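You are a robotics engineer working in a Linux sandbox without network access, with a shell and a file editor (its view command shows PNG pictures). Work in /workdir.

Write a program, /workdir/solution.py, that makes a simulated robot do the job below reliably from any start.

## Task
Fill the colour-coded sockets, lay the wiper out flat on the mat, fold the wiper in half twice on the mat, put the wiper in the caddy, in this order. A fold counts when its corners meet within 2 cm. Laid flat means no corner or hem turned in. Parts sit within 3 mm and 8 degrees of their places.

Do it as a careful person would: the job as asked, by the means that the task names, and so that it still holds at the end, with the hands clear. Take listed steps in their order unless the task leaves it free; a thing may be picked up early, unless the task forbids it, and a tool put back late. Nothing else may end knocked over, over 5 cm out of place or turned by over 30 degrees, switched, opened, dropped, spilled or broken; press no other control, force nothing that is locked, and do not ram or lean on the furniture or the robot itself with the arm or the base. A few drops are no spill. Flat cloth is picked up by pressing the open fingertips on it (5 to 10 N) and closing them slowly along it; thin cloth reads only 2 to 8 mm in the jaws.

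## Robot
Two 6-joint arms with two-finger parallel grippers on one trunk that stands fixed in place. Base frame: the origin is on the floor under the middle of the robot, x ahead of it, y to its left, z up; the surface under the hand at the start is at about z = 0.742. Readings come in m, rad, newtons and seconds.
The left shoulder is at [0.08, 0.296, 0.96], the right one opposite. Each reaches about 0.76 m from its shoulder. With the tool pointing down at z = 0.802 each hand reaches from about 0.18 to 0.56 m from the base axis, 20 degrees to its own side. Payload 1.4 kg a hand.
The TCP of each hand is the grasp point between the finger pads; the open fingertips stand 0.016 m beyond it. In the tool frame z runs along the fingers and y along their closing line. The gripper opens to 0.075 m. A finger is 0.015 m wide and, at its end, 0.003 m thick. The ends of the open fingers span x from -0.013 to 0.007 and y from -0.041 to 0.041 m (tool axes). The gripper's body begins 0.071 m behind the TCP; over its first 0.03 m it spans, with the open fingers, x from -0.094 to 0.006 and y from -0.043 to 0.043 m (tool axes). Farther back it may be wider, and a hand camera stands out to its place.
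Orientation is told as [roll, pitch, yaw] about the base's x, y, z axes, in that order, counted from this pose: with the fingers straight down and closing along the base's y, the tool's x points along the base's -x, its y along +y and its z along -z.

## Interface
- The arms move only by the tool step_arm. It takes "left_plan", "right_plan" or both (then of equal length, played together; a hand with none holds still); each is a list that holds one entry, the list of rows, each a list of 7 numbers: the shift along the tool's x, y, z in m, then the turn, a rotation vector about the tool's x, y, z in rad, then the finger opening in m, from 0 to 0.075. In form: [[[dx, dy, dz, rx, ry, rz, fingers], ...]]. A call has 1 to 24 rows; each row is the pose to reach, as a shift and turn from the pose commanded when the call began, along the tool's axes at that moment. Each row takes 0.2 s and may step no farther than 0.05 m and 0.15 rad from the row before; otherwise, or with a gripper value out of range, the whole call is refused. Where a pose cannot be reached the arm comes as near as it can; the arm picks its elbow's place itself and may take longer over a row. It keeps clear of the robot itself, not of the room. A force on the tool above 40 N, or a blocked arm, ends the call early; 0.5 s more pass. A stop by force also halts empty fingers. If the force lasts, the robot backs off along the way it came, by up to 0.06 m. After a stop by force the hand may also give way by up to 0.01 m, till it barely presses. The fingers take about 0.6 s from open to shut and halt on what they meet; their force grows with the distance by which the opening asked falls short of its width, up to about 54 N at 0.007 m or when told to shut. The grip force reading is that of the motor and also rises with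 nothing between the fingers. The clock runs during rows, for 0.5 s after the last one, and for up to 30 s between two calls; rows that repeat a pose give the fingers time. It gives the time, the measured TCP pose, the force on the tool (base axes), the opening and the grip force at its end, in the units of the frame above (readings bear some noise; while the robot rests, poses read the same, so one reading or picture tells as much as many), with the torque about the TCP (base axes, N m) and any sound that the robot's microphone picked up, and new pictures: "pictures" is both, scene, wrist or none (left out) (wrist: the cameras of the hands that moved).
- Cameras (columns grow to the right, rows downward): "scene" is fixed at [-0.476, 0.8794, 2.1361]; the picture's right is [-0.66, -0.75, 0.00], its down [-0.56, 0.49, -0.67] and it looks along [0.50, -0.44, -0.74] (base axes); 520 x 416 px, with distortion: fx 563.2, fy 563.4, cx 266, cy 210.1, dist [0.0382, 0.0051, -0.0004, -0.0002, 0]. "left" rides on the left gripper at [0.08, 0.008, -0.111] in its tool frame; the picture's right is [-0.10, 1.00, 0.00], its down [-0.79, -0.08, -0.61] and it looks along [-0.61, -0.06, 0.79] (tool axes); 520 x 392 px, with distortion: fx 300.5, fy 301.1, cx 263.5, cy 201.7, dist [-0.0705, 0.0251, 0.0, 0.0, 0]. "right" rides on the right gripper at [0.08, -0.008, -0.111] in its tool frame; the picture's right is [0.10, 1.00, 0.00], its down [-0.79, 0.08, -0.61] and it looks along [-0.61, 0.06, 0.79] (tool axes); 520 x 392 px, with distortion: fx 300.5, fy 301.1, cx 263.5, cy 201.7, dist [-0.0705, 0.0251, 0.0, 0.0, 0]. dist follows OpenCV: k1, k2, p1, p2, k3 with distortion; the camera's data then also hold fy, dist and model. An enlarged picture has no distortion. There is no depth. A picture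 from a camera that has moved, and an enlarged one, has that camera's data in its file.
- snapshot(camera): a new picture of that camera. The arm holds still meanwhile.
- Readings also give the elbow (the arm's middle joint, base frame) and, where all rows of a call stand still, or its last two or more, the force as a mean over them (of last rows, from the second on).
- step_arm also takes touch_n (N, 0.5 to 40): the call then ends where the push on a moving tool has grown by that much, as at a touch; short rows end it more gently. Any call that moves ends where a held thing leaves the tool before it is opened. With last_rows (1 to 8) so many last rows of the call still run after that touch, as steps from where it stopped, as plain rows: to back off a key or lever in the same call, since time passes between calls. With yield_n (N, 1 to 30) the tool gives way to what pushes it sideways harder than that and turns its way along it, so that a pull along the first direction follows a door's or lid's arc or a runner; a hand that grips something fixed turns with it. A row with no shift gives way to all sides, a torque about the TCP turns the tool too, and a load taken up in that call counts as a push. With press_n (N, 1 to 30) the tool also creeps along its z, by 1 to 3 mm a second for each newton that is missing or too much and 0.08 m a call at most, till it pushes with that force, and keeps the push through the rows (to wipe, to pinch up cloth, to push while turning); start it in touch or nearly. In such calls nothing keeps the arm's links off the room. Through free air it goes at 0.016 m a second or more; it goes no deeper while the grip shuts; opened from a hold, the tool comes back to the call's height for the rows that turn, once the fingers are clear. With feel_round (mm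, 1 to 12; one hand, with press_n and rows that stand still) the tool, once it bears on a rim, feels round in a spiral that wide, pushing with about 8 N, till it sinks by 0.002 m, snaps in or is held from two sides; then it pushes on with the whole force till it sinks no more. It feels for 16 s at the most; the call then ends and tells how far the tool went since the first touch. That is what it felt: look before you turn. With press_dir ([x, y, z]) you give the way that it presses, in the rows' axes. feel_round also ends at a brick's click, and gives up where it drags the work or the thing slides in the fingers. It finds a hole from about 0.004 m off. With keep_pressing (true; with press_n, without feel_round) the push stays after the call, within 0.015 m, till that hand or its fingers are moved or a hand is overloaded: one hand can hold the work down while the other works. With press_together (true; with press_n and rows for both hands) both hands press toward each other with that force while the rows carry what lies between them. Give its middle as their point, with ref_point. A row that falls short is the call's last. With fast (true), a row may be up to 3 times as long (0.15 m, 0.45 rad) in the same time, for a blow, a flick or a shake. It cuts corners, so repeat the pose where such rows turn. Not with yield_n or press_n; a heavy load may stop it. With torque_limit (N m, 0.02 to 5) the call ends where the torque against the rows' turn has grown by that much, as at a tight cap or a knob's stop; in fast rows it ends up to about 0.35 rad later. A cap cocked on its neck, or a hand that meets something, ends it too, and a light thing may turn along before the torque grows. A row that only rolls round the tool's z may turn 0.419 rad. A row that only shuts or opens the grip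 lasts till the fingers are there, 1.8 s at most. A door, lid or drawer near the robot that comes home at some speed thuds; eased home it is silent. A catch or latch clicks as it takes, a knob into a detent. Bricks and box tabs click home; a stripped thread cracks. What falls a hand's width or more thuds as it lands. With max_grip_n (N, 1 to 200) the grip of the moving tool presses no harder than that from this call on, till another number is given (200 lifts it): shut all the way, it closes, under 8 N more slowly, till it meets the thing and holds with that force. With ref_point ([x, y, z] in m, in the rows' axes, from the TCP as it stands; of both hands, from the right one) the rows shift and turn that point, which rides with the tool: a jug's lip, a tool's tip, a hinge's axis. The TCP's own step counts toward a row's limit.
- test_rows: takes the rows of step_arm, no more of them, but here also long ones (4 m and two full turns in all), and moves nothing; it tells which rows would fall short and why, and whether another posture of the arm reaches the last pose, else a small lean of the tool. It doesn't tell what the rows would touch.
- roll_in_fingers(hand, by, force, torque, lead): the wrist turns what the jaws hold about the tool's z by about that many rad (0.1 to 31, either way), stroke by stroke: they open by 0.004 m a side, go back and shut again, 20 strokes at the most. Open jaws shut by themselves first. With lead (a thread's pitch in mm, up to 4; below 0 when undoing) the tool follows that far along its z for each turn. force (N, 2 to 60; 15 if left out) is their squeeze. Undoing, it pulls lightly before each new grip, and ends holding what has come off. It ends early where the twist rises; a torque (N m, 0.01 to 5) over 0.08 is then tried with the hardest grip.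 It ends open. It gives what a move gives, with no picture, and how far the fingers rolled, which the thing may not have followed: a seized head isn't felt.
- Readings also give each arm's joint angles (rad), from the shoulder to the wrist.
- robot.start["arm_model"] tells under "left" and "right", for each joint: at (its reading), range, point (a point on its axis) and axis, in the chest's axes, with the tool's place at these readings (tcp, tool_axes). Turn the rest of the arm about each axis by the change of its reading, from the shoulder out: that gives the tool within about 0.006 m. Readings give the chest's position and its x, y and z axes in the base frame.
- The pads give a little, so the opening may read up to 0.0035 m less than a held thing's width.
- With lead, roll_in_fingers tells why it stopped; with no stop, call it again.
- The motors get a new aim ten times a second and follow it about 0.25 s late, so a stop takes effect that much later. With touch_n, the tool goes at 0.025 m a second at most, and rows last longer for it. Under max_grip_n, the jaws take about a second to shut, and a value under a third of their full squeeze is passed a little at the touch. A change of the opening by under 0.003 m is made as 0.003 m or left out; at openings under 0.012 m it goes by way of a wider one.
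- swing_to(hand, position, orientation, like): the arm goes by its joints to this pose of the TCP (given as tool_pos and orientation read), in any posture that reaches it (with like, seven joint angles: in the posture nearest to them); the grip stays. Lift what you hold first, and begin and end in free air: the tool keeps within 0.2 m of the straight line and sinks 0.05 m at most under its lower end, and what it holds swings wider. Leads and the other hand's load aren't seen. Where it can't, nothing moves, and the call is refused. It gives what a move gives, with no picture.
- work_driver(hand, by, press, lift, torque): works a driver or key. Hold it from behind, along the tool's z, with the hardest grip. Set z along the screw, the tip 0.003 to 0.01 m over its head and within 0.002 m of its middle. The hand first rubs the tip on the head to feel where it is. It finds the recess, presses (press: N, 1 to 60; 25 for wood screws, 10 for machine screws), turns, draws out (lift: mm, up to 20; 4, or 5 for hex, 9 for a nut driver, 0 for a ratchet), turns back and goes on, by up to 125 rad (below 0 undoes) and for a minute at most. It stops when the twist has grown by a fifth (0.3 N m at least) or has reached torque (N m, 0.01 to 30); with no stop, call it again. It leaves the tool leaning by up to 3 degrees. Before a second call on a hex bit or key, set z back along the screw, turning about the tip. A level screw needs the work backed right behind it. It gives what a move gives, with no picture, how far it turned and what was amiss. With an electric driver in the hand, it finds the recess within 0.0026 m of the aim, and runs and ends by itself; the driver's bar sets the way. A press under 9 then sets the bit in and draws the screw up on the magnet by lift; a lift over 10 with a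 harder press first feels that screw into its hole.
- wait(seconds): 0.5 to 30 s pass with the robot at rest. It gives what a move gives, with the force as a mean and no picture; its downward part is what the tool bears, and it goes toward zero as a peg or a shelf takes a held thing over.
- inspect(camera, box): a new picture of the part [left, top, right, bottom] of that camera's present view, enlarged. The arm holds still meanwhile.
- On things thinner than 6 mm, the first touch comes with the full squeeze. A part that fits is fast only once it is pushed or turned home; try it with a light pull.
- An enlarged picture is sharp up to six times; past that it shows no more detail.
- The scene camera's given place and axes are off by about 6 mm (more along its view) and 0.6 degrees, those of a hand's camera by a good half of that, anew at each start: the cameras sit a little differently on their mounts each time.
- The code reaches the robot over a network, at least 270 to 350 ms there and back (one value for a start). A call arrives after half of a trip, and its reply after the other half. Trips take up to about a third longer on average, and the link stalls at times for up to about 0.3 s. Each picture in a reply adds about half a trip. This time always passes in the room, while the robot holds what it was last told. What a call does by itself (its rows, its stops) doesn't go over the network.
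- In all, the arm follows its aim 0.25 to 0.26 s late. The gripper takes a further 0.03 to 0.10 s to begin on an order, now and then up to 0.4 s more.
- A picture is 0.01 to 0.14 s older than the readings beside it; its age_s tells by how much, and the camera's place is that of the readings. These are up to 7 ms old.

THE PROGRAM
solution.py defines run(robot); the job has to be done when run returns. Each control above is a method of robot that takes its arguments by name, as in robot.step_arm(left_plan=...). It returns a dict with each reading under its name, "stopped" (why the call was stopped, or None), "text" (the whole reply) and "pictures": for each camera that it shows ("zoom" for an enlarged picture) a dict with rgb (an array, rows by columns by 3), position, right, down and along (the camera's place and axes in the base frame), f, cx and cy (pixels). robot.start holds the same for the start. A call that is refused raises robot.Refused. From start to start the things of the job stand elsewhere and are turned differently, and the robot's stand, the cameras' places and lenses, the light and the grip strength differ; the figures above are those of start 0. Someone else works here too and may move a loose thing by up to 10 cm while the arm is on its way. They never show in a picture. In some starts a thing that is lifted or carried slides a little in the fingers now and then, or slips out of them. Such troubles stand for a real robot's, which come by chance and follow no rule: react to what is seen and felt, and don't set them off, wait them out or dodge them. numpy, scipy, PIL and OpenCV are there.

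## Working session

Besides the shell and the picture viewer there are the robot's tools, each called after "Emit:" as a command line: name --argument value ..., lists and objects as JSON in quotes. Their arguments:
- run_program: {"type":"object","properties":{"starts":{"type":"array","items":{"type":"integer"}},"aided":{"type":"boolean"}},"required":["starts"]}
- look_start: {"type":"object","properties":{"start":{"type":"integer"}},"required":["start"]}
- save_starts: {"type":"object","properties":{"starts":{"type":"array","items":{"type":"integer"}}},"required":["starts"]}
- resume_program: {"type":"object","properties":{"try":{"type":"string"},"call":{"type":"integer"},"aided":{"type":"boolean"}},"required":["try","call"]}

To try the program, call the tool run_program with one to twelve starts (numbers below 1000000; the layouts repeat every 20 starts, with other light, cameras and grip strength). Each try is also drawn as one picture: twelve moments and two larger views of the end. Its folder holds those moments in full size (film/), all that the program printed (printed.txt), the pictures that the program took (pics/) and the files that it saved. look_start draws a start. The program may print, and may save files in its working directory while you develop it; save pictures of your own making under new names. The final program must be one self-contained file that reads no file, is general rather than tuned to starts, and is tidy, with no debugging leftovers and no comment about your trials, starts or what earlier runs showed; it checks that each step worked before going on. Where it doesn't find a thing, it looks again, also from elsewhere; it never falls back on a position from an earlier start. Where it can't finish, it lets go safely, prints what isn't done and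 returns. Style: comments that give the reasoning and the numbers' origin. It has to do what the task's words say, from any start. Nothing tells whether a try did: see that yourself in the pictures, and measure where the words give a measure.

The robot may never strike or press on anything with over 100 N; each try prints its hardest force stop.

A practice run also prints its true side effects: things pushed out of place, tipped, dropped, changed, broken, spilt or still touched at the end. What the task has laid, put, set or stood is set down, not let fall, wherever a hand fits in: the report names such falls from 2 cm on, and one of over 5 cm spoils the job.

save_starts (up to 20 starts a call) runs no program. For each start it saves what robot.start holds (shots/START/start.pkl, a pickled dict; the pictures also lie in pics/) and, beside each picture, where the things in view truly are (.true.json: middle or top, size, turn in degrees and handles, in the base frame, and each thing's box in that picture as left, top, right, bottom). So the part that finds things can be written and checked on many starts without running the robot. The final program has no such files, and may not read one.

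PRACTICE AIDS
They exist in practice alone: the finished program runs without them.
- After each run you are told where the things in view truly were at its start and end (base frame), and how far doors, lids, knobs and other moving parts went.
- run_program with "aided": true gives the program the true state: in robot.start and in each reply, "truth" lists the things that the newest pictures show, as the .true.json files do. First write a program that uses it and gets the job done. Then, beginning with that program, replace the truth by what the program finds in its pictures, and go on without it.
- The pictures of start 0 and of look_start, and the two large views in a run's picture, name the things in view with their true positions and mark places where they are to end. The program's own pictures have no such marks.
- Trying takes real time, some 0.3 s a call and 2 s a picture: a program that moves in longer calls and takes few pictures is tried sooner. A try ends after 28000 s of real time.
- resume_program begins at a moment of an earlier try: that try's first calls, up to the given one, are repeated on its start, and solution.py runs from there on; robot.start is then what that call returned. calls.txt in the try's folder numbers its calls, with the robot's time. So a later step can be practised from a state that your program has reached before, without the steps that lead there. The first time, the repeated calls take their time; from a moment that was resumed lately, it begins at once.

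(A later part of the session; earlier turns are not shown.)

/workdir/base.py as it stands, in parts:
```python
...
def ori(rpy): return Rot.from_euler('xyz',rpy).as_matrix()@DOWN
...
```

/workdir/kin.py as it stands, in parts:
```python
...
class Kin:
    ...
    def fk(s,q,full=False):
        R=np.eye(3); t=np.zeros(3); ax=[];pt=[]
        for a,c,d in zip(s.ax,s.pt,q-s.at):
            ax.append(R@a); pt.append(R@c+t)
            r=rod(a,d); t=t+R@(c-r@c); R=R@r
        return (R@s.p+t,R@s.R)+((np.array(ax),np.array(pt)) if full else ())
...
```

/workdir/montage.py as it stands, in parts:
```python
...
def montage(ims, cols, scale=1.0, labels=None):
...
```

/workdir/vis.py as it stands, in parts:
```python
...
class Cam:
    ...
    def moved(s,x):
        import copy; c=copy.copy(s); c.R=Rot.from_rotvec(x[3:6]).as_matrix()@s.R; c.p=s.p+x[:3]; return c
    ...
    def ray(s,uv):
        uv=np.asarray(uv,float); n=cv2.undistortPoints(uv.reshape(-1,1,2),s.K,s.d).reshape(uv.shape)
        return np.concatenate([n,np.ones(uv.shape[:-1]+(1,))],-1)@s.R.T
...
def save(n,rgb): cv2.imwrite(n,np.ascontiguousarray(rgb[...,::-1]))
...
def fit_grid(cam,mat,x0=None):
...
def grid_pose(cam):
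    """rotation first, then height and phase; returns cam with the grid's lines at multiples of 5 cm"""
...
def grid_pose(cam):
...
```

```bash
cd /workdir; cat > t4.py <<'E'
from vis import *; from kin import *
np.set_printoptions(linewidth=220,suppress=True,precision=2)
data=pickle.load(open('tmp/cal.pkl','rb'))
def grav(k,q):
    p,R,ax,pt=k.fk(q,True)
    cs=[(1,(pt[1]+pt[2])/2,1.2),(2,(pt[2]+pt[3])/2,0.9),(3,pt[4],0.4),(4,pt[5],0.4),(5,p+R@[-0.04,0,-0.09],0.7)]
    return np.array([sum(np.cross(c-pt[j],[0,0,-9.81*m])@ax[j] for i,c,m in cs if i>=j) for j in range(6)])
for key,(k,D) in data.items():
  G=[grav(k,d['q']) for d in D]
  for mode in ('b','bs','bsp','bspg'):
    def res(x,raw=False):
        out=[]
        for d,g in zip(D,G):
            dq=x[:6]+(x[12:18]*g if 's' in mode else 0)+(x[18:24]*np.tanh(d['dq']/0.02) if 'p' in mode else 0)+(x[30:36]*(d['q']-k.at) if 'g' in mode else 0)
            p0,R0=k.fk(d['q']); p1,R1=k.fk(d['q']+dq); B=Rot.from_rotvec(x[27:30]*[1,1,0]).as_matrix(); R1=B@R1; p1=k.pt[0]+B@(p1-k.pt[0])+x[24:27]; dR=R1@R0.T
            c=d['cam']; pc=p1+dR@(c.p-p0)+R1@x[6:9]; Rc=Rot.from_rotvec(R1@x[9:12]).as_matrix()@dR@c.R
            out.append(np.r_[(pc-d['true'].p)*1000,np.degrees(Rot.from_matrix(Rc@d['true'].R.T).as_rotvec())])
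        out=np.array(out)
        if raw: return out
        return np.r_[(out*[1,1,1,5,5,5]).ravel(),x[:6]/0.05,x[6:9]/0.003,x[9:12]/0.005,x[12:]/0.02]
    r=least_squares(res,np.zeros(36),loss='soft_l1',x_scale=0.01); x=r.x
    print(key,mode,'rms',res(x,True).std(0),'dq',np.degrees(x[:6]),'mount',x[6:9]*1000,np.degrees(x[9:12]),'base',x[24:27]*1000,np.degrees(x[27:29]))
    if mode=='bspg': print('     sag',np.degrees(x[12:18]),'play',np.degrees(x[18:24]),'gain%',x[30:]*100)
E
python3 t4.py
```

```text
(8, 'left') b rms [1.38 1.06 1.74 0.4  0.45 0.16] dq [-0.3   0.98  0.15 -2.79 -0.04  2.81] mount [ 0.56  0.76 -1.15] [-0.13  0.17 -0.03] base [-11.13   0.74   1.64] [ 0.3  -1.01]
(8, 'left') bs rms [1.32 1.03 1.78 0.37 0.43 0.15] dq [-0.31  0.68  0.16 -2.56 -0.13  2.8 ] mount [ 0.73  0.8  -0.  ] [-0.15  0.05 -0.03] base [-10.48   0.18   0.57] [ 0.13 -1.29]
(8, 'left') bsp rms [1.33 1.01 1.75 0.35 0.43 0.09] dq [-0.28  0.74 -0.4  -2.57 -0.08  2.81] mount [ 0.61  0.71 -0.22] [-0.13  0.09 -0.03] base [-10.66   0.54   0.69] [ 0.14 -1.24]
(8, 'left') bspg rms [1.32 1.01 1.74 0.35 0.43 0.09] dq [-0.28  0.78 -0.19 -2.65 -0.09  2.79] mount [ 0.72  0.71 -0.2 ] [-0.14  0.08 -0.03] base [-10.48   0.43   0.98] [ 0.13 -1.25]
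     sag [-0.    0.03  0.04  0.33  0.24  0.08] play [-0.03 -0.03  0.02 -0.03 -0.08 -0.08] gain% [ 0.02 -0.09 -0.1   0.03 -0.55 -0.12]
(8, 'right') b rms [1.41 0.67 1.68 0.1  0.54 0.13] dq [ 0.    0.49  0.9  -5.83 -0.17 -1.8 ] mount [-1.19 -1.24 -0.3 ] [-0.1  -0.11  0.01] base [-19.     0.75   4.13] [-0.4  -0.91]
(8, 'right') bs rms [1.43 0.63 1.69 0.06 0.55 0.12] dq [ 0.    0.31  1.16 -5.67 -0.2  -1.8 ] mount [-1.02 -1.29  0.66] [-0.08 -0.23  0.01] base [-18.52   0.98   3.98] [-0.39 -1.04]
(8, 'right') bsp rms [1.42 0.45 1.73 0.06 0.53 0.07] dq [-0.03  0.52  0.7  -5.58 -0.18 -1.85] mount [-1.04 -1.42  0.42] [-0.11 -0.18  0.01] base [-19.47   1.07   3.65] [-0.37 -1.03]
(8, 'right') bspg rms [1.45 0.44 1.68 0.06 0.52 0.07] dq [-0.04  0.07  0.84 -5.48 -0.18 -1.81] mount [-1.22 -1.41  0.2 ] [-0.1  -0.22  0.01] base [-19.59   0.91   2.32] [-0.37 -1.05]
     sag [ 0.    0.08 -0.08  0.02  0.21  0.05] play [-0.09  0.01  0.01 -0.03 -0.03 -0.09] gain% [-0.05 -1.04 -0.27 -0.59 -0.64  0.04]
(12, 'left') b rms [0.99 0.81 0.63 0.29 0.21 0.27] dq [-0.73  0.82  0.37 -4.12 -1.91  0.74] mount [-0.26  0.01 -3.8 ] [-0.11 -0.33 -0.01] base [-15.64   1.65   2.06] [ 0.32 -1.03]
(12, 'left') bs rms [0.88 0.69 0.48 0.21 0.14 0.26] dq [-0.77  0.18  0.84 -3.94 -1.88  0.71] mount [ 0.3   0.06 -1.54] [-0.04 -0.53 -0.01] base [-14.86   0.49   1.74] [ 0.18 -1.19]
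(12, 'left') bsp rms [0.54 0.45 0.39 0.19 0.14 0.11] dq [-0.72  0.14  0.4  -3.84 -1.91  0.77] mount [ 0.26 -0.1  -2.5 ] [-0.07 -0.42 -0.01] base [-15.47   1.3    0.96] [ 0.33 -1.03]
(12, 'left') bspg rms [0.57 0.44 0.34 0.19 0.14 0.11] dq [-0.72  0.18  0.44 -3.95 -1.89  0.73] mount [ 0.29 -0.16 -2.5 ] [-0.06 -0.43 -0.  ] base [-15.09   1.09   0.66] [ 0.31 -1.04]
     sag [-0.    0.04 -0.06  0.36  0.33  0.07] play [-0.13 -0.04 -0.03 -0.08 -0.14 -0.19] gain% [ 0.02 -0.01 -0.27 -0.55 -0.53 -0.14]
(12, 'right') b rms [1.3  1.06 0.84 0.18 0.33 0.23] dq [-0.48  0.41  0.43  4.49 -1.99  0.73] mount [  1.47   0.06 -10.37] [-0.26 -0.15  0.01] base [19.53 -3.92 -4.3 ] [-0.52 -0.78]
(12, 'right') bs rms [1.24 0.91 0.62 0.13 0.27 0.22] dq [-0.48 -0.24  0.39  4.47 -1.97  0.74] mount [ 1.98  0.15 -7.55] [-0.2  -0.21  0.01] base [20.65 -3.33 -2.78] [-0.41 -0.9 ]
(12, 'right') bsp rms [0.76 0.54 0.59 0.12 0.24 0.16] dq [-0.55 -0.1  -0.23  4.87 -2.02  0.68] mount [ 2.36  0.57 -8.34] [-0.17 -0.27 -0.  ] base [19.32 -3.83 -4.24] [-0.51 -0.75]
(12, 'right') bspg rms [0.66 0.5  0.51 0.12 0.24 0.16] dq [-0.57  0.65 -0.08  4.51 -2.08  0.65] mount [ 2.56  0.77 -8.13] [-0.14 -0.27 -0.01] base [19.96 -3.92 -3.8 ] [-0.53 -0.77]
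     sag [-0.   -0.04  0.03  0.42  0.35  0.01] play [-0.16 -0.03  0.03 -0.08 -0.11 -0.16] gain% [-0.28  0.57 -0.83 -1.06 -0.87 -0.11]
(15, 'left') b rms [0.76 0.79 0.55 0.23 0.15 0.24] dq [ 0.22  0.11  0.91 -3.5   1.22  0.58] mount [ 1.32 -2.05 -0.03] [-0.04  0.03  0.03] base [-10.93  -0.51   1.61] [ 0.25 -0.69]
(15, 'left') bs rms [0.61 0.64 0.42 0.16 0.11 0.23] dq [ 0.2  -0.67  1.27 -3.35  1.26  0.57] mount [ 1.87 -2.    1.79] [ 0.02 -0.06  0.03] base [-10.18  -1.63   0.83] [ 0.12 -0.82]
(15, 'left') bsp rms [0.35 0.32 0.36 0.13 0.1  0.12] dq [ 0.28 -0.56  0.87 -3.27  1.26  0.64] mount [ 1.64 -2.07  0.72] [-0.02 -0.01  0.03] base [-10.72  -0.66   0.24] [ 0.21 -0.68]
(15, 'left') bspg rms [0.33 0.28 0.34 0.13 0.1  0.11] dq [ 0.36 -0.44  0.83 -3.3   1.27  0.63] mount [ 1.61 -2.14  0.59] [-0.02 -0.02  0.03] base [-10.76  -0.52   0.23] [ 0.2  -0.69]
     sag [ 0.    0.05 -0.05  0.39  0.07  0.  ] play [-0.14 -0.03 -0.01 -0.04 -0.13 -0.15] gain% [-0.32 -0.11 -0.15 -0.26 -0.35 -0.05]
(15, 'right') b rms [0.63 0.91 0.52 0.15 0.22 0.19] dq [-0.28  0.28  0.54 -3.22 -0.82 -4.5 ] mount [0.3  1.26 2.07] [-0.33 -0.06 -0.05] base [-10.85   2.75  -1.09] [-0.24 -0.87]
(15, 'right') bs rms [0.61 0.83 0.46 0.11 0.15 0.18] dq [-0.27 -0.43  0.87 -3.1  -0.85 -4.47] mount [0.6  1.26 3.86] [-0.3  -0.17 -0.05] base [-10.04   3.07  -0.84] [-0.24 -0.94]
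(15, 'right') bsp rms [0.38 0.55 0.38 0.09 0.12 0.14] dq [-0.3  -0.41  0.56 -2.89 -0.85 -4.51] mount [0.85 1.43 3.96] [-0.28 -0.21 -0.05] base [-10.92   2.8   -0.92] [-0.29 -0.77]
(15, 'right') bspg rms [0.34 0.54 0.37 0.09 0.11 0.13] dq [-0.28 -0.44  0.82 -3.   -0.87 -4.53] mount [0.91 1.49 4.08] [-0.27 -0.23 -0.05] base [-10.52   2.79  -1.18] [-0.3  -0.78]
     sag [-0.    0.06 -0.12  0.4   0.28  0.06] play [-0.12 -0.05 -0.02 -0.05 -0.1  -0.13] gain% [ 0.   -0.25 -0.39 -0.54 -0.78 -0.09]
```

```bash
cd /workdir; sed -i "s/for mode in ('b','bs','bsp','bspg'):/for mode in ('bsp',):/" t4.py; cat >> t4.py <<'E'
    if key in ((8,'right'),(12,'left')):
        for d,e,g in zip(D,res(x,True),G): print('    ',e,d['q'],np.sign(d['dq']).astype(int),g[3:])
E
python3 t4.py | cut -c1-150 | head -62
```

```text
(8, 'left') bsp rms [1.33 1.01 1.75 0.35 0.43 0.09] dq [-0.28  0.74 -0.4  -2.57 -0.08  2.81] mount [ 0.61  0.71 -0.22] [-0.13  0.09 -0.03] base [-10.6
(8, 'right') bsp rms [1.42 0.45 1.73 0.06 0.53 0.07] dq [-0.03  0.52  0.7  -5.58 -0.18 -1.85] mount [-1.04 -1.42  0.42] [-0.11 -0.18  0.01] base [-19.
     [-0.37  0.44 -0.19  0.02  0.08  0.  ] [ 0.15  0.23  1.86  0.94  1.2  -0.96] [ 1  1 -1 -1 -1 -1] [ 0.32  0.22 -0.  ]
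     [-0.64  0.26 -0.37 -0.13  0.16  0.02] [ 0.37  0.22  2.03  0.8   1.04 -1.12] [ 1 -1  1 -1 -1 -1] [ 0.29  0.31 -0.  ]
     [ 0.06  0.28 -0.26 -0.01 -0.07  0.05] [ 0.73  0.15  1.96  0.87  1.55 -0.74] [ 1 -1 -1  1  1  1] [ 0.42 -0.    0.  ]
     [-7.    0.   -8.75  0.09  2.73  0.05] [-0.03  1.08  0.76  1.1   1.44 -0.15] [-1  1 -1  1 -1  1] [ 0.49  0.08 -0.  ]
     [ 0.37 -0.24  0.05  0.08  0.05 -0.14] [ 0.74  0.15  2.    0.71  1.43 -0.51] [ 1 -1  1 -1 -1 -1] [0.62 0.08 0.  ]
     [ 0.31 -0.39  0.09 -0.01  0.   -0.01] [ 0.16  0.44  1.68  0.99  1.48 -0.28] [-1  1 -1  1  1  1] [ 0.18  0.05 -0.  ]
     [-0.03 -0.26  0.04  0.1   0.03  0.01] [ 0.28  0.43  1.56  0.98  1.24 -1.15] [ 1 -1 -1 -1 -1 -1] [0.45 0.19 0.  ]
     [-0.14  0.47  0.38 -0.05 -0.01  0.11] [0.22 0.51 1.59 0.91 1.59 0.23] [-1  1  1 -1  1  1] [ 0.35 -0.01 -0.  ]
     [ 0.35 -0.67 -0.25  0.08 -0.02  0.06] [ 0.13  0.52  1.73  0.54  1.51 -0.37] [-1  1  1 -1 -1 -1] [0.72 0.03 0.  ]
     [ 1.2  -0.53  0.47 -0.03 -0.02 -0.12] [ 0.02  0.8   1.1   1.33  1.06 -1.59] [-1  1 -1  1 -1 -1] [-0.   0.3 -0. ]
     [-0.64  0.09 -0.28 -0.05  0.01  0.05] [ 0.01 -0.07  2.19  0.86  1.42 -1.25] [-1 -1  1 -1  1  1] [0.44 0.07 0.  ]
     [ 0.39 -0.5   0.41  0.05 -0.06 -0.06] [0.41 0.6  1.6  0.54 1.81 0.33] [ 1  1 -1 -1  1  1] [ 0.79 -0.13  0.  ]
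     [ 0.92  0.51  0.83  0.06 -0.13  0.03] [ 0.35  0.93  1.02  1.29  1.61 -0.39] [-1  1 -1  1 -1 -1] [-0.04 -0.03 -0.  ]
     [-0.01 -0.84  0.93 -0.01 -0.02  0.19] [-0.09  0.34  2.01  0.37  1.33 -0.59] [-1 -1  1 -1 -1 -1] [0.83 0.13 0.  ]
     [-0.08  0.15 -0.03  0.02 -0.05 -0.04] [ 0.29  0.49  1.67  0.95  1.36 -0.87] [ 1  1 -1  1  1 -1] [ 0.18  0.12 -0.  ]
     [ 0.01 -0.55 -0.19  0.03  0.14 -0.02] [ 0.39  0.73  1.41  1.19  1.47 -1.1 ] [ 1  1 -1  1  1 -1] [-0.16  0.04 -0.01]
     [-0.81 -0.41 -0.3  -0.09 -0.05 -0.03] [ 0.55  0.5   1.69  0.97  1.47 -0.81] [ 1 -1  1 -1  0  1] [ 0.11  0.05 -0.  ]
     [ 0.29  0.26  0.51 -0.01  0.23 -0.05] [ 0.28  0.69  1.17  1.42  1.53 -0.12] [-1  1 -1  1  1  1] [-0.13  0.02 -0.  ]
     [ 0.56  0.37  0.48  0.01 -0.1  -0.05] [ 0.17  0.77  1.36  1.02  1.02 -1.3 ] [-1  1  1 -1 -1 -1] [ 0.12  0.33 -0.  ]
     [-0.16  0.8   0.03  0.03 -0.    0.06] [0.6  0.71 1.4  0.78 1.61 0.68] [ 1 -1  1 -1  1  1] [ 0.57 -0.01 -0.  ]
     [-0.02 -0.21 -0.04 -0.   -0.11  0.04] [ 0.42  0.35  1.71  1.04  1.71 -0.8 ] [-1 -1  1  1  1 -1] [ 0.19 -0.11  0.  ]
     [ 0.04 -0.38  0.27 -0.1  -0.02 -0.04] [0.25 0.38 1.66 0.84 1.6  0.1 ] [-1  1 -1 -1 -1  1] [ 0.58 -0.02  0.  ]
     [ 0.09  0.49 -0.22 -0.1  -0.06  0.  ] [ 0.27  0.69  1.64  0.81  1.58 -0.42] [ 1  1 -1 -1 -1 -1] [ 0.12 -0.02  0.  ]
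     [-0.01  0.5  -0.26 -0.04 -0.01  0.02] [ 0.27  0.69  1.64  0.81  1.58 -0.42] [-1  1 -1 -1 -1 -1] [ 0.12 -0.02  0.  ]
     [ 0.05  0.52 -0.29 -0.02 -0.02  0.06] [ 0.27  0.7   1.64  0.81  1.58 -0.43] [ 0  1  0  0  0 -1] [ 0.12 -0.02  0.  ]
     [-0.3  -0.24 -0.25  0.01 -0.01 -0.06] [ 0.27  0.78  1.67  0.69  1.58 -0.43] [-1  1  1 -1  1 -1] [ 0.13 -0.02  0.  ]
(12, 'left') bsp rms [0.54 0.45 0.39 0.19 0.14 0.11] dq [-0.72  0.14  0.4  -3.84 -1.91  0.77] mount [ 0.26 -0.1  -2.5 ] [-0.07 -0.42 -0.01] base [-15.
     [ 0.29  0.2   0.19  0.09 -0.15 -0.16] [ 0.89  0.21  1.97  0.84  1.53 -0.45] [ 1  1 -1 -1 -1  1] [0.33 0.01 0.  ]
     [1.46 0.65 0.24 0.12 0.15 0.08] [0.92 0.89 1.   0.84 1.73 0.51] [ 1  1 -1  0  1  1] [ 0.82 -0.08 -0.  ]
     [ 0.22 -0.08 -0.39 -0.02  0.16  0.1 ] [ 0.97  0.78  0.95  1.09  1.36 -0.61] [ 1 -1 -1  1 -1 -1] [0.67 0.12 0.  ]
     [-0.51  0.44  0.28 -0.02  0.01 -0.24] [ 0.96  0.23  1.78  0.98  1.52 -0.53] [-1 -1  1 -1  1  1] [0.38 0.02 0.  ]
     [ 0.59 -0.35 -0.46 -0.07  0.04  0.05] [ 0.65  0.16  2.22  0.32  1.31 -0.62] [-1 -1  1 -1 -1 -1] [0.86 0.14 0.  ]
     [-0.57  0.11  0.51  0.7   0.37 -0.06] [ 1.07  0.97  0.92  1.37  1.74 -0.3 ] [ 1  1 -1  1  1  1] [-0.06 -0.12  0.  ]
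     [-0.93  0.15  0.64 -0.44 -0.05  0.1 ] [1.09 0.96 0.87 1.37 1.53 0.01] [ 1 -1 -1  1 -1  1] [ 0.02  0.03 -0.  ]
     [ 0.44  0.18  0.3  -0.14  0.05  0.24] [0.57 0.77 1.19 0.92 1.71 0.63] [-1 -1  1 -1  1  1] [ 0.59 -0.08 -0.  ]
     [ 1.14  0.95 -0.23  0.12  0.1   0.07] [ 0.81  0.5   1.74  0.58  1.51 -0.58] [ 1 -1  1 -1 -1 -1] [0.67 0.03 0.  ]
     [-0.4  -0.55  0.3   0.25  0.28  0.06] [ 0.72  0.87  1.01  1.37  1.56 -0.38] [-1  1 -1  1  1  1] [-0.06 -0.   -0.  ]
     [-0.55 -0.79 -0.31  0.07 -0.36  0.  ] [ 0.86  0.48  1.72  0.47  1.66 -0.01] [ 1 -1  1 -1  1  1] [ 0.9  -0.05  0.  ]
     [ 0.71 -0.74  0.09 -0.11  0.16  0.12] [0.81 0.9  0.89 1.3  1.49 0.89] [-1  1 -1  1 -1  1] [ 0.22  0.07 -0.  ]
     [ 0.51 -0.42  0.29 -0.02 -0.03 -0.15] [ 0.56  0.75  1.04  1.04  1.26 -1.01] [-1 -1  1 -1 -1 -1] [0.66 0.17 0.  ]
     [-0.47 -0.12 -1.03 -0.12 -0.05  0.06] [ 0.59  0.82  1.22  0.68  1.44 -0.11] [ 1  1  1 -1  1  1] [ 0.83  0.08 -0.  ]
     [-0.    0.19  0.33  0.04 -0.11 -0.15] [ 0.88  0.52  1.4   0.87  1.55 -0.07] [ 1 -1  1  1  1  1] [0.73 0.01 0.  ]
     [-0.07  0.63 -0.3   0.1   0.05 -0.01] [0.86 0.35 1.91 0.49 2.04 0.68] [-1 -1  1 -1  1  1] [ 0.75 -0.26  0.  ]
     [ 0.36  0.4   0.36  0.02 -0.05  0.05] [ 0.35  0.47  1.73  0.76  1.36 -0.1 ] [-1  1 -1  1 -1 -1] [ 0.44  0.13 -0.01]
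     [ 0.2  -0.54  0.26 -0.01 -0.16  0.05] [ 0.63  0.59  1.41  1.01  1.63 -1.06] [ 1  1 -1  1  1 -1] [ 0.37 -0.06  0.  ]
     [ 0.15  0.53  0.28  0.07 -0.03  0.21] [0.78 0.6  1.48 0.62 1.52 0.33] [ 1  1  1 -1 -1  1] [ 0.86  0.04 -0.  ]
     [-0.28  0.47 -0.12 -0.12 -0.1  -0.1 ] [0.56 0.59 1.41 1.17 1.58 0.59] [-1 -1 -1  1  1  1] [0.08 0.01 0.  ]
     [-0.24 -0.07  0.12  0.11  0.05  0.05] [ 0.64  0.26  2.05  0.53  1.34 -0.73] [ 1 -1  1 -1 -1 -1] [0.65 0.13 0.  ]
     [-0.25 -0.01  0.05 -0.03  0.01 -0.05] [0.7  0.76 1.15 0.84 1.99 0.77] [ 1  1 -1  1  1  1] [ 0.78 -0.23  0.  ]
     [-0.08 -0.46 -0.47 -0.1  -0.18 -0.11] [0.71 0.86 1.31 0.96 1.57 0.02] [ 1  1  1  1 -1 -1] [ 0.15 -0.    0.  ]
     [-0.47 -0.42 -0.5  -0.03 -0.04 -0.03] [0.71 0.86 1.31 0.96 1.57 0.01] [ 0  0  0  0 -1 -1] [ 0.15 -0.    0.  ]
     [-0.31 -0.22 -0.44 -0.04 -0.02 -0.03] [0.71 0.86 1.31 0.96 1.57 0.01] [0 0 0 0 0 0] [ 0.15 -0.    0.  ]
     [-0.13 -0.06 -0.28 -0.03 -0.03  0.  ] [0.71 0.93 1.36 0.85 1.57 0.02] [ 1  1  1 -1  0  1] [ 0.13 -0.    0.  ]
(12, 'right') bsp rms [0.76 0.54 0.59 0.12 0.24 0.16] dq [-0.55 -0.1  -0.23  4.87 -2.02  0.68] mount [ 2.36  0.57 -8.34] [-0.17 -0.27 -0.  ] base [19.
(15, 'left') bsp rms [0.35 0.32 0.36 0.13 0.1  0.12] dq [ 0.28 -0.56  0.87 -3.27  1.26  0.64] mount [ 1.64 -2.07  0.72] [-0.02 -0.01  0.03] base [-10.
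(15, 'right') bsp rms [0.38 0.55 0.38 0.09 0.12 0.14] dq [-0.3  -0.41  0.56 -2.89 -0.85 -4.51] mount [0.85 1.43 3.96] [-0.28 -0.21 -0.05] base [-10.92
```

```bash
cd /workdir; python3 - <<'E'
import pickle,numpy as np
from vis import *; from montage import montage
ims=[]
for s in (8,12,15):
    L=pickle.load(open(f'runs/006_start{s}/log.pkl','rb'))
    z=[o['pictures']['zoom']['rgb'] for n,a,o in L if n=='inspect']
    ims+=[z[0],z[2],z[3],z[5]]
save('tmp/a.png',montage(ims,4,0.8))
E
```

```text
(no output)
```

View /workdir/tmp/a.png

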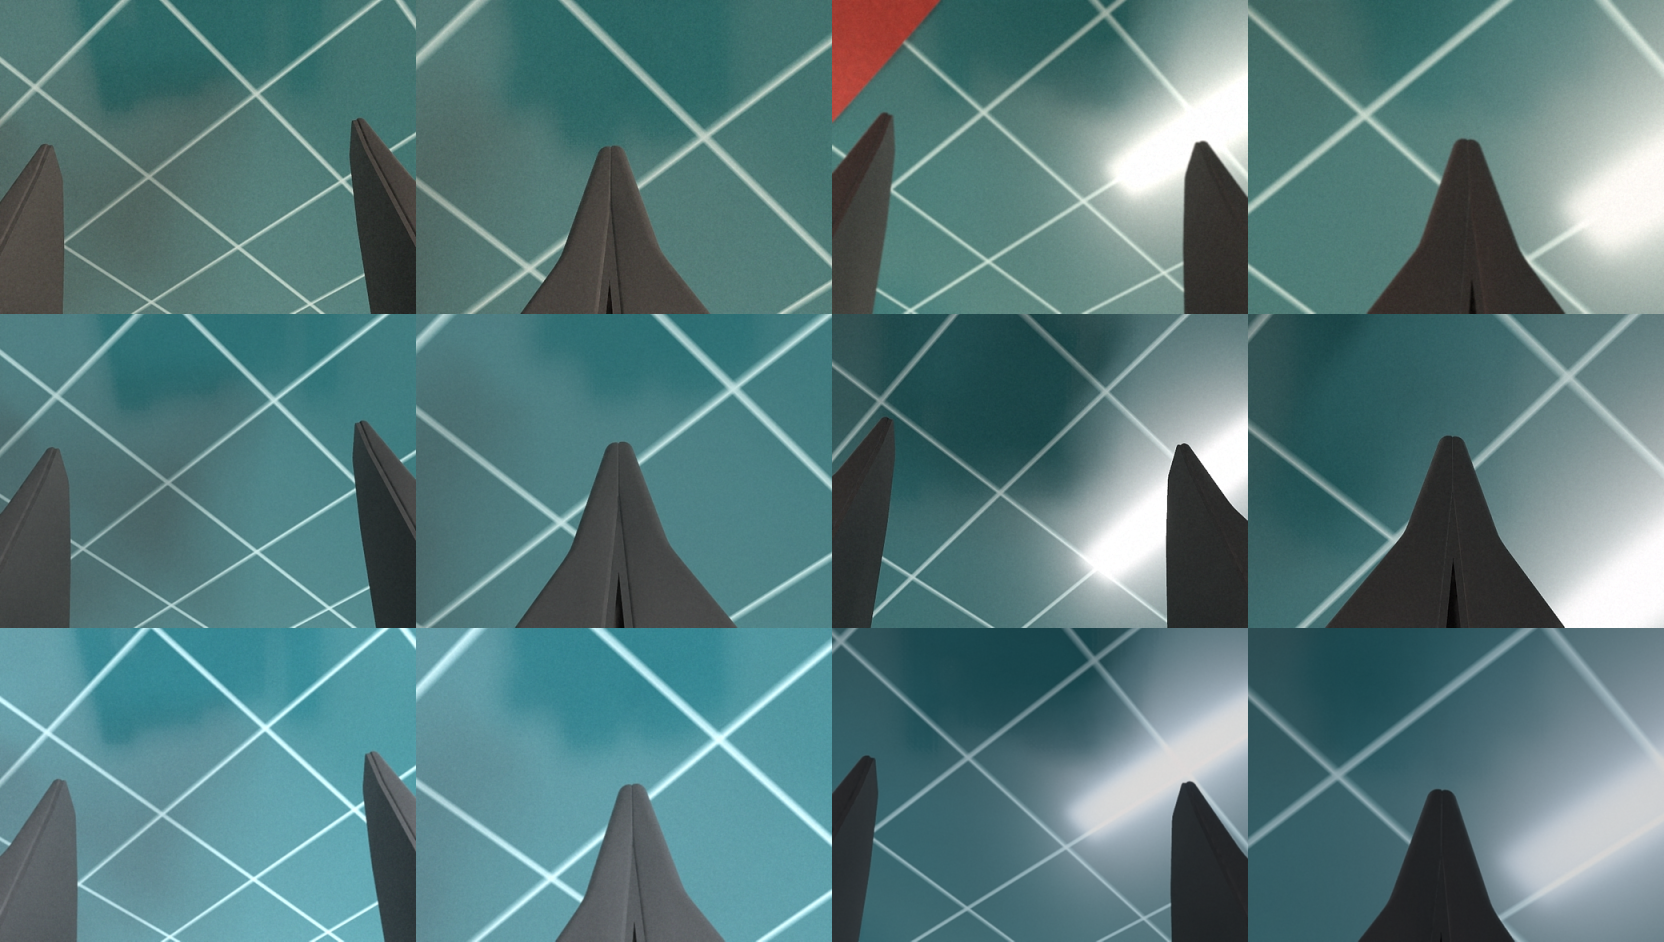

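```bash
cd /workdir; cat > t5.py <<'E'
from vis import *; from kin import *; from base import ori
np.set_printoptions(linewidth=220,suppress=True,precision=2)
M={(8,'left'):([0.61,0.71,-0.22],[-0.13,0.09,-0.03]),(8,'right'):([-1.04,-1.42,0.42],[-0.11,-0.18,0.01]),(12,'left'):([0.26,-0.1,-2.5],[-0.07,-0.42,0]),(12,'right'):([2.36,.57,-8.34],[-.17,-.27,0]),(15,'left'):([1.64,-2.07,.72],[0,0,0]),(15,'right'):([.85,1.43,3.96],[-.28,-.21,-.05])}
def apex(rgb,u0,u1):
    f=cv2.GaussianBlur(rgb.astype(np.float32),(0,0),1.0)
    a=f[...,1]+f[...,2]-1.3*f[...,0]
    fin=np.median(a[-20:,u0:u1][a[-20:,u0:u1]<np.percentile(a[-20:,u0:u1],20)]); bg=np.percentile(a[:80,u0:u1],30)
    m=(a<(fin+bg)/2)&(f[...,0]<150); m[:,:u0]=0; m[:,u1:]=0
    k,lab,st,_=cv2.connectedComponentsWithStats(m.astype(np.uint8)); i=1+np.argmax(st[1:,4]*(st[1:,1]+st[1:,3]>385))
    v,u=np.nonzero(lab==i); t=v<v.min()+5
    return np.array([u[t].mean(),v.min()-0.5])
for s in (8,12,15):
    L=pickle.load(open(f'runs/006_start{s}/log.pkl','rb'))
    mat=np.array([t for t in L[0][2]['truth'] if t['name']=='mat'][0]['top'][:2])
    idx=[i for i,l in enumerate(L) if l[0]=='inspect']
    for h,ii in (('left',idx[:3]),('right',idx[3:])):
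        o=L[ii[0]-1][2]; p=np.array(o[h+'_tool_pos']); R=ori(o[h+'_orientation']); c=Cam(L[ii[0]][2]['pictures']['zoom'])
        pc=R.T@(c.p-p); A=np.array([apex(c.rgb,0,260),apex(c.rgb,260,520)]); d=c.ray(A)@R
        dm=Rot.from_rotvec(np.radians(M[s,h][1])).apply(d)
        t=0.078/(dm[1,1]/dm[1,2]-dm[0,1]/dm[0,2]); P=pc+(dm/dm[:,2:]*t).mean(0)
        t=0.078/(d[1,1]/d[1,2]-d[0,1]/d[0,2]); P0=pc+(d/d[:,2:]*t).mean(0)
        o2=L[ii[2]+1][2]; cam=Cam(o2['pictures'][h]); w,H,ph=grid_pose(cam); tt=((ph+mat+[0.025,0]-cam.p[:2])+0.025)%0.05-0.025
        x,*ql=fit_grid(cam,mat,np.r_[tt,0.742+H-cam.p[2],w]); tc=cam.moved(x)
        R2=Rot.from_rotvec(x[3:]).as_matrix()@ori(o2[h+'_orientation'])
        print(s,h,'cam',pc*1000,'apex nominal mount',P0*1000,'fitted mount',P*1000+M[s,h][0],'touch: apex z',(tc.p+R2@(P0-pc))[2]*1000,o2[h+'_ft_force'],o2[h+'_finger_gap'],o2[h+'_grasp_force'])
E
python3 t5.py
```

```text
8 left cam [  77.87    8.53 -113.65] apex nominal mount [-0.17  0.03  9.83] fitted mount [0.62 1.08 9.77] touch: apex z 763.4950352575103 [1.6, -1.9, -0.3] 0.0 42.2
8 right cam [  79.85   -8.16 -109.22] apex nominal mount [ 9.87 10.81 38.97] fitted mount [ 8.37  9.69 39.08] touch: apex z 719.4840318762756 [0.4, 0.9, 1.2] 0.0 42.5
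12 left cam [  80.33    7.9  -111.32] apex nominal mount [ 7.06  0.66 17.42] fitted mount [ 6.38  0.73 14.4 ] touch: apex z 743.7267120602315 [0.0, 1.0, 0.4] 0.0 40.7
12 right cam [  80.39   -6.9  -109.32] apex nominal mount [ 5.    0.16 25.48] fitted mount [ 6.74  1.16 16.74] touch: apex z 744.5818105372356 [0.5, -0.3, 0.2] 0.0 40.7
15 left cam [  80.31    7.84 -111.54] apex nominal mount [ 4.36  2.51 13.  ] fitted mount [ 6.    0.44 13.72] touch: apex z 744.2860289174297 [0.7, -0.2, 0.8] 0.0 39.8
15 right cam [  80.83   -7.9  -110.15] apex nominal mount [ 6.28 -2.12 10.9 ] fitted mount [ 6.72  0.02 14.53] touch: apex z 743.4816698820601 [0.6, 2.0, 0.6] 0.0 40.0
```

```bash
cd /workdir; cat > t4.py <<'E'
from vis import *; from kin import *
np.set_printoptions(linewidth=220,suppress=True,precision=2)
data=pickle.load(open('tmp/cal.pkl','rb'))
def grav(k,q):
    p,R,ax,pt=k.fk(q,True)
    cs=[(1,(pt[1]+pt[2])/2,1.2),(2,(pt[2]+pt[3])/2,0.9),(3,pt[4],0.4),(4,pt[5],0.4),(5,p+R@[-0.04,0,-0.09],0.7)]
    return np.array([sum(np.cross(c-pt[j],[0,0,-9.81*m])@ax[j] for i,c,m in cs if i>=j) for j in range(6)])
for key,(k,D) in data.items():
  G=[grav(k,d['q']) for d in D]
  for g0 in (0,):
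    def res(x,raw=False):
        out=[]
        for d,g in zip(D,G):
            dq=x[:6]+x[12:18]*g+x[18:24]*np.tanh((g-g0*np.array([0,0,0,1,0,0])-0.05*np.tanh(d['dq']/0.02))/0.04)
            p0,R0=k.fk(d['q']); p1,R1=k.fk(d['q']+dq); B=Rot.from_rotvec(x[27:30]*[1,1,0]).as_matrix(); R1=B@R1; p1=k.pt[0]+B@(p1-k.pt[0])+x[24:27]; dR=R1@R0.T
            c=d['cam']; pc=p1+dR@(c.p-p0)+R1@x[6:9]; Rc=Rot.from_rotvec(R1@x[9:12]).as_matrix()@dR@c.R
            out.append(np.r_[(pc-d['true'].p)*1000,np.degrees(Rot.from_matrix(Rc@d['true'].R.T).as_rotvec())])
        out=np.array(out)
        if raw: return out
        return np.r_[(out*[1,1,1,5,5,5]).ravel()*3,x[:6]/0.05,x[6:9]/0.003,x[9:12]/0.005,x[12:18]/0.005,x[18:24]/[.005,.0001,.0001,.005,.005,.005],x[24:]/0.02]
    r=least_squares(res,np.zeros(30),loss='soft_l1',x_scale=0.01); r=least_squares(res,r.x,loss='cauchy',f_scale=3,x_scale=0.01); x=r.x
    print(key,g0,'mad',1.48*np.median(np.abs(res(x,True)),0),'dq',np.degrees(x[:6]),'mount',x[6:9]*1000,np.degrees(x[9:12]),'base',x[24:27]*1000,np.degrees(x[27:29]))
    print('     sag',np.degrees(x[12:18]),'play',np.degrees(x[18:24]), 'worst',np.sort(np.linalg.norm(res(x,True)[:,:3],axis=1))[-4:])
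E
python3 t4.py
```

```text
(8, 'left') 0 mad [0.35 0.69 0.4  0.07 0.08 0.07] dq [-0.27  0.72 -0.   -2.96 -0.14  2.82] mount [ 0.73  0.88 -0.45] [-0.17  0.12 -0.04] base [-10.85   0.74   0.66] [ 0.22 -1.19]
     sag [ 0.    0.04 -0.02  0.32  0.26  0.04] play [ 0.04  0.   -0.    0.4   0.11  0.12] worst [ 1.47  1.48  1.85 12.31]
(8, 'right') 0 mad [0.33 0.68 0.34 0.06 0.05 0.07] dq [-0.06  0.4   0.35 -5.61 -0.13 -1.88] mount [-0.97 -1.51  0.69] [-0.12 -0.2   0.01] base [-19.65   1.42   4.02] [-0.31 -1.04]
     sag [0.   0.03 0.05 0.15 0.67 0.02] play [0.11 0.   0.   0.05 0.05 0.1 ] worst [ 1.13  1.19  1.3  12.13]
(12, 'left') 0 mad [0.56 0.55 0.38 0.06 0.07 0.1 ] dq [-0.73  0.37 -0.05 -4.1  -1.91  0.76] mount [ 0.36 -0.3  -2.25] [-0.04 -0.42 -0.01] base [-15.47   1.51   1.93] [ 0.36 -1.  ]
     sag [0.   0.03 0.03 0.3  0.57 0.03] play [ 0.16  0.   -0.    0.28  0.15  0.26] worst [1.21 1.47 1.52 1.7 ]
(12, 'right') 0 mad [0.57 0.55 0.41 0.12 0.2  0.1 ] dq [-0.54  0.01 -0.18  4.68 -1.98  0.66] mount [ 2.54  0.34 -8.75] [-0.2  -0.29  0.01] base [19.51 -3.47 -3.41] [-0.56 -0.61]
     sag [-0.    0.04  0.05  0.61  0.11 -0.  ] play [ 0.23  0.   -0.   -0.    0.2   0.2 ] worst [1.67 1.83 2.21 3.15]
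(15, 'left') 0 mad [0.36 0.45 0.3  0.07 0.07 0.07] dq [ 0.29 -0.5   0.57 -3.41  1.26  0.65] mount [ 1.78 -2.22  1.15] [ 0.02 -0.    0.03] base [-10.54  -0.51   0.8 ] [ 0.25 -0.67]
     sag [0.   0.04 0.02 0.35 0.09 0.01] play [ 0.17 -0.    0.    0.19  0.15  0.18] worst [0.75 0.78 0.83 0.89]
(15, 'right') 0 mad [0.33 0.48 0.38 0.07 0.07 0.1 ] dq [-0.29 -0.16  0.32 -3.06 -0.78 -4.49] mount [1.03 1.41 4.3 ] [-0.31 -0.18 -0.07] base [-10.95   2.77   0.11] [-0.25 -0.75]
     sag [ 0.    0.04 -0.02  0.31  0.3   0.03] play [ 0.15 -0.    0.    0.14  0.14  0.18] worst [1.23 1.33 1.42 1.57]
```

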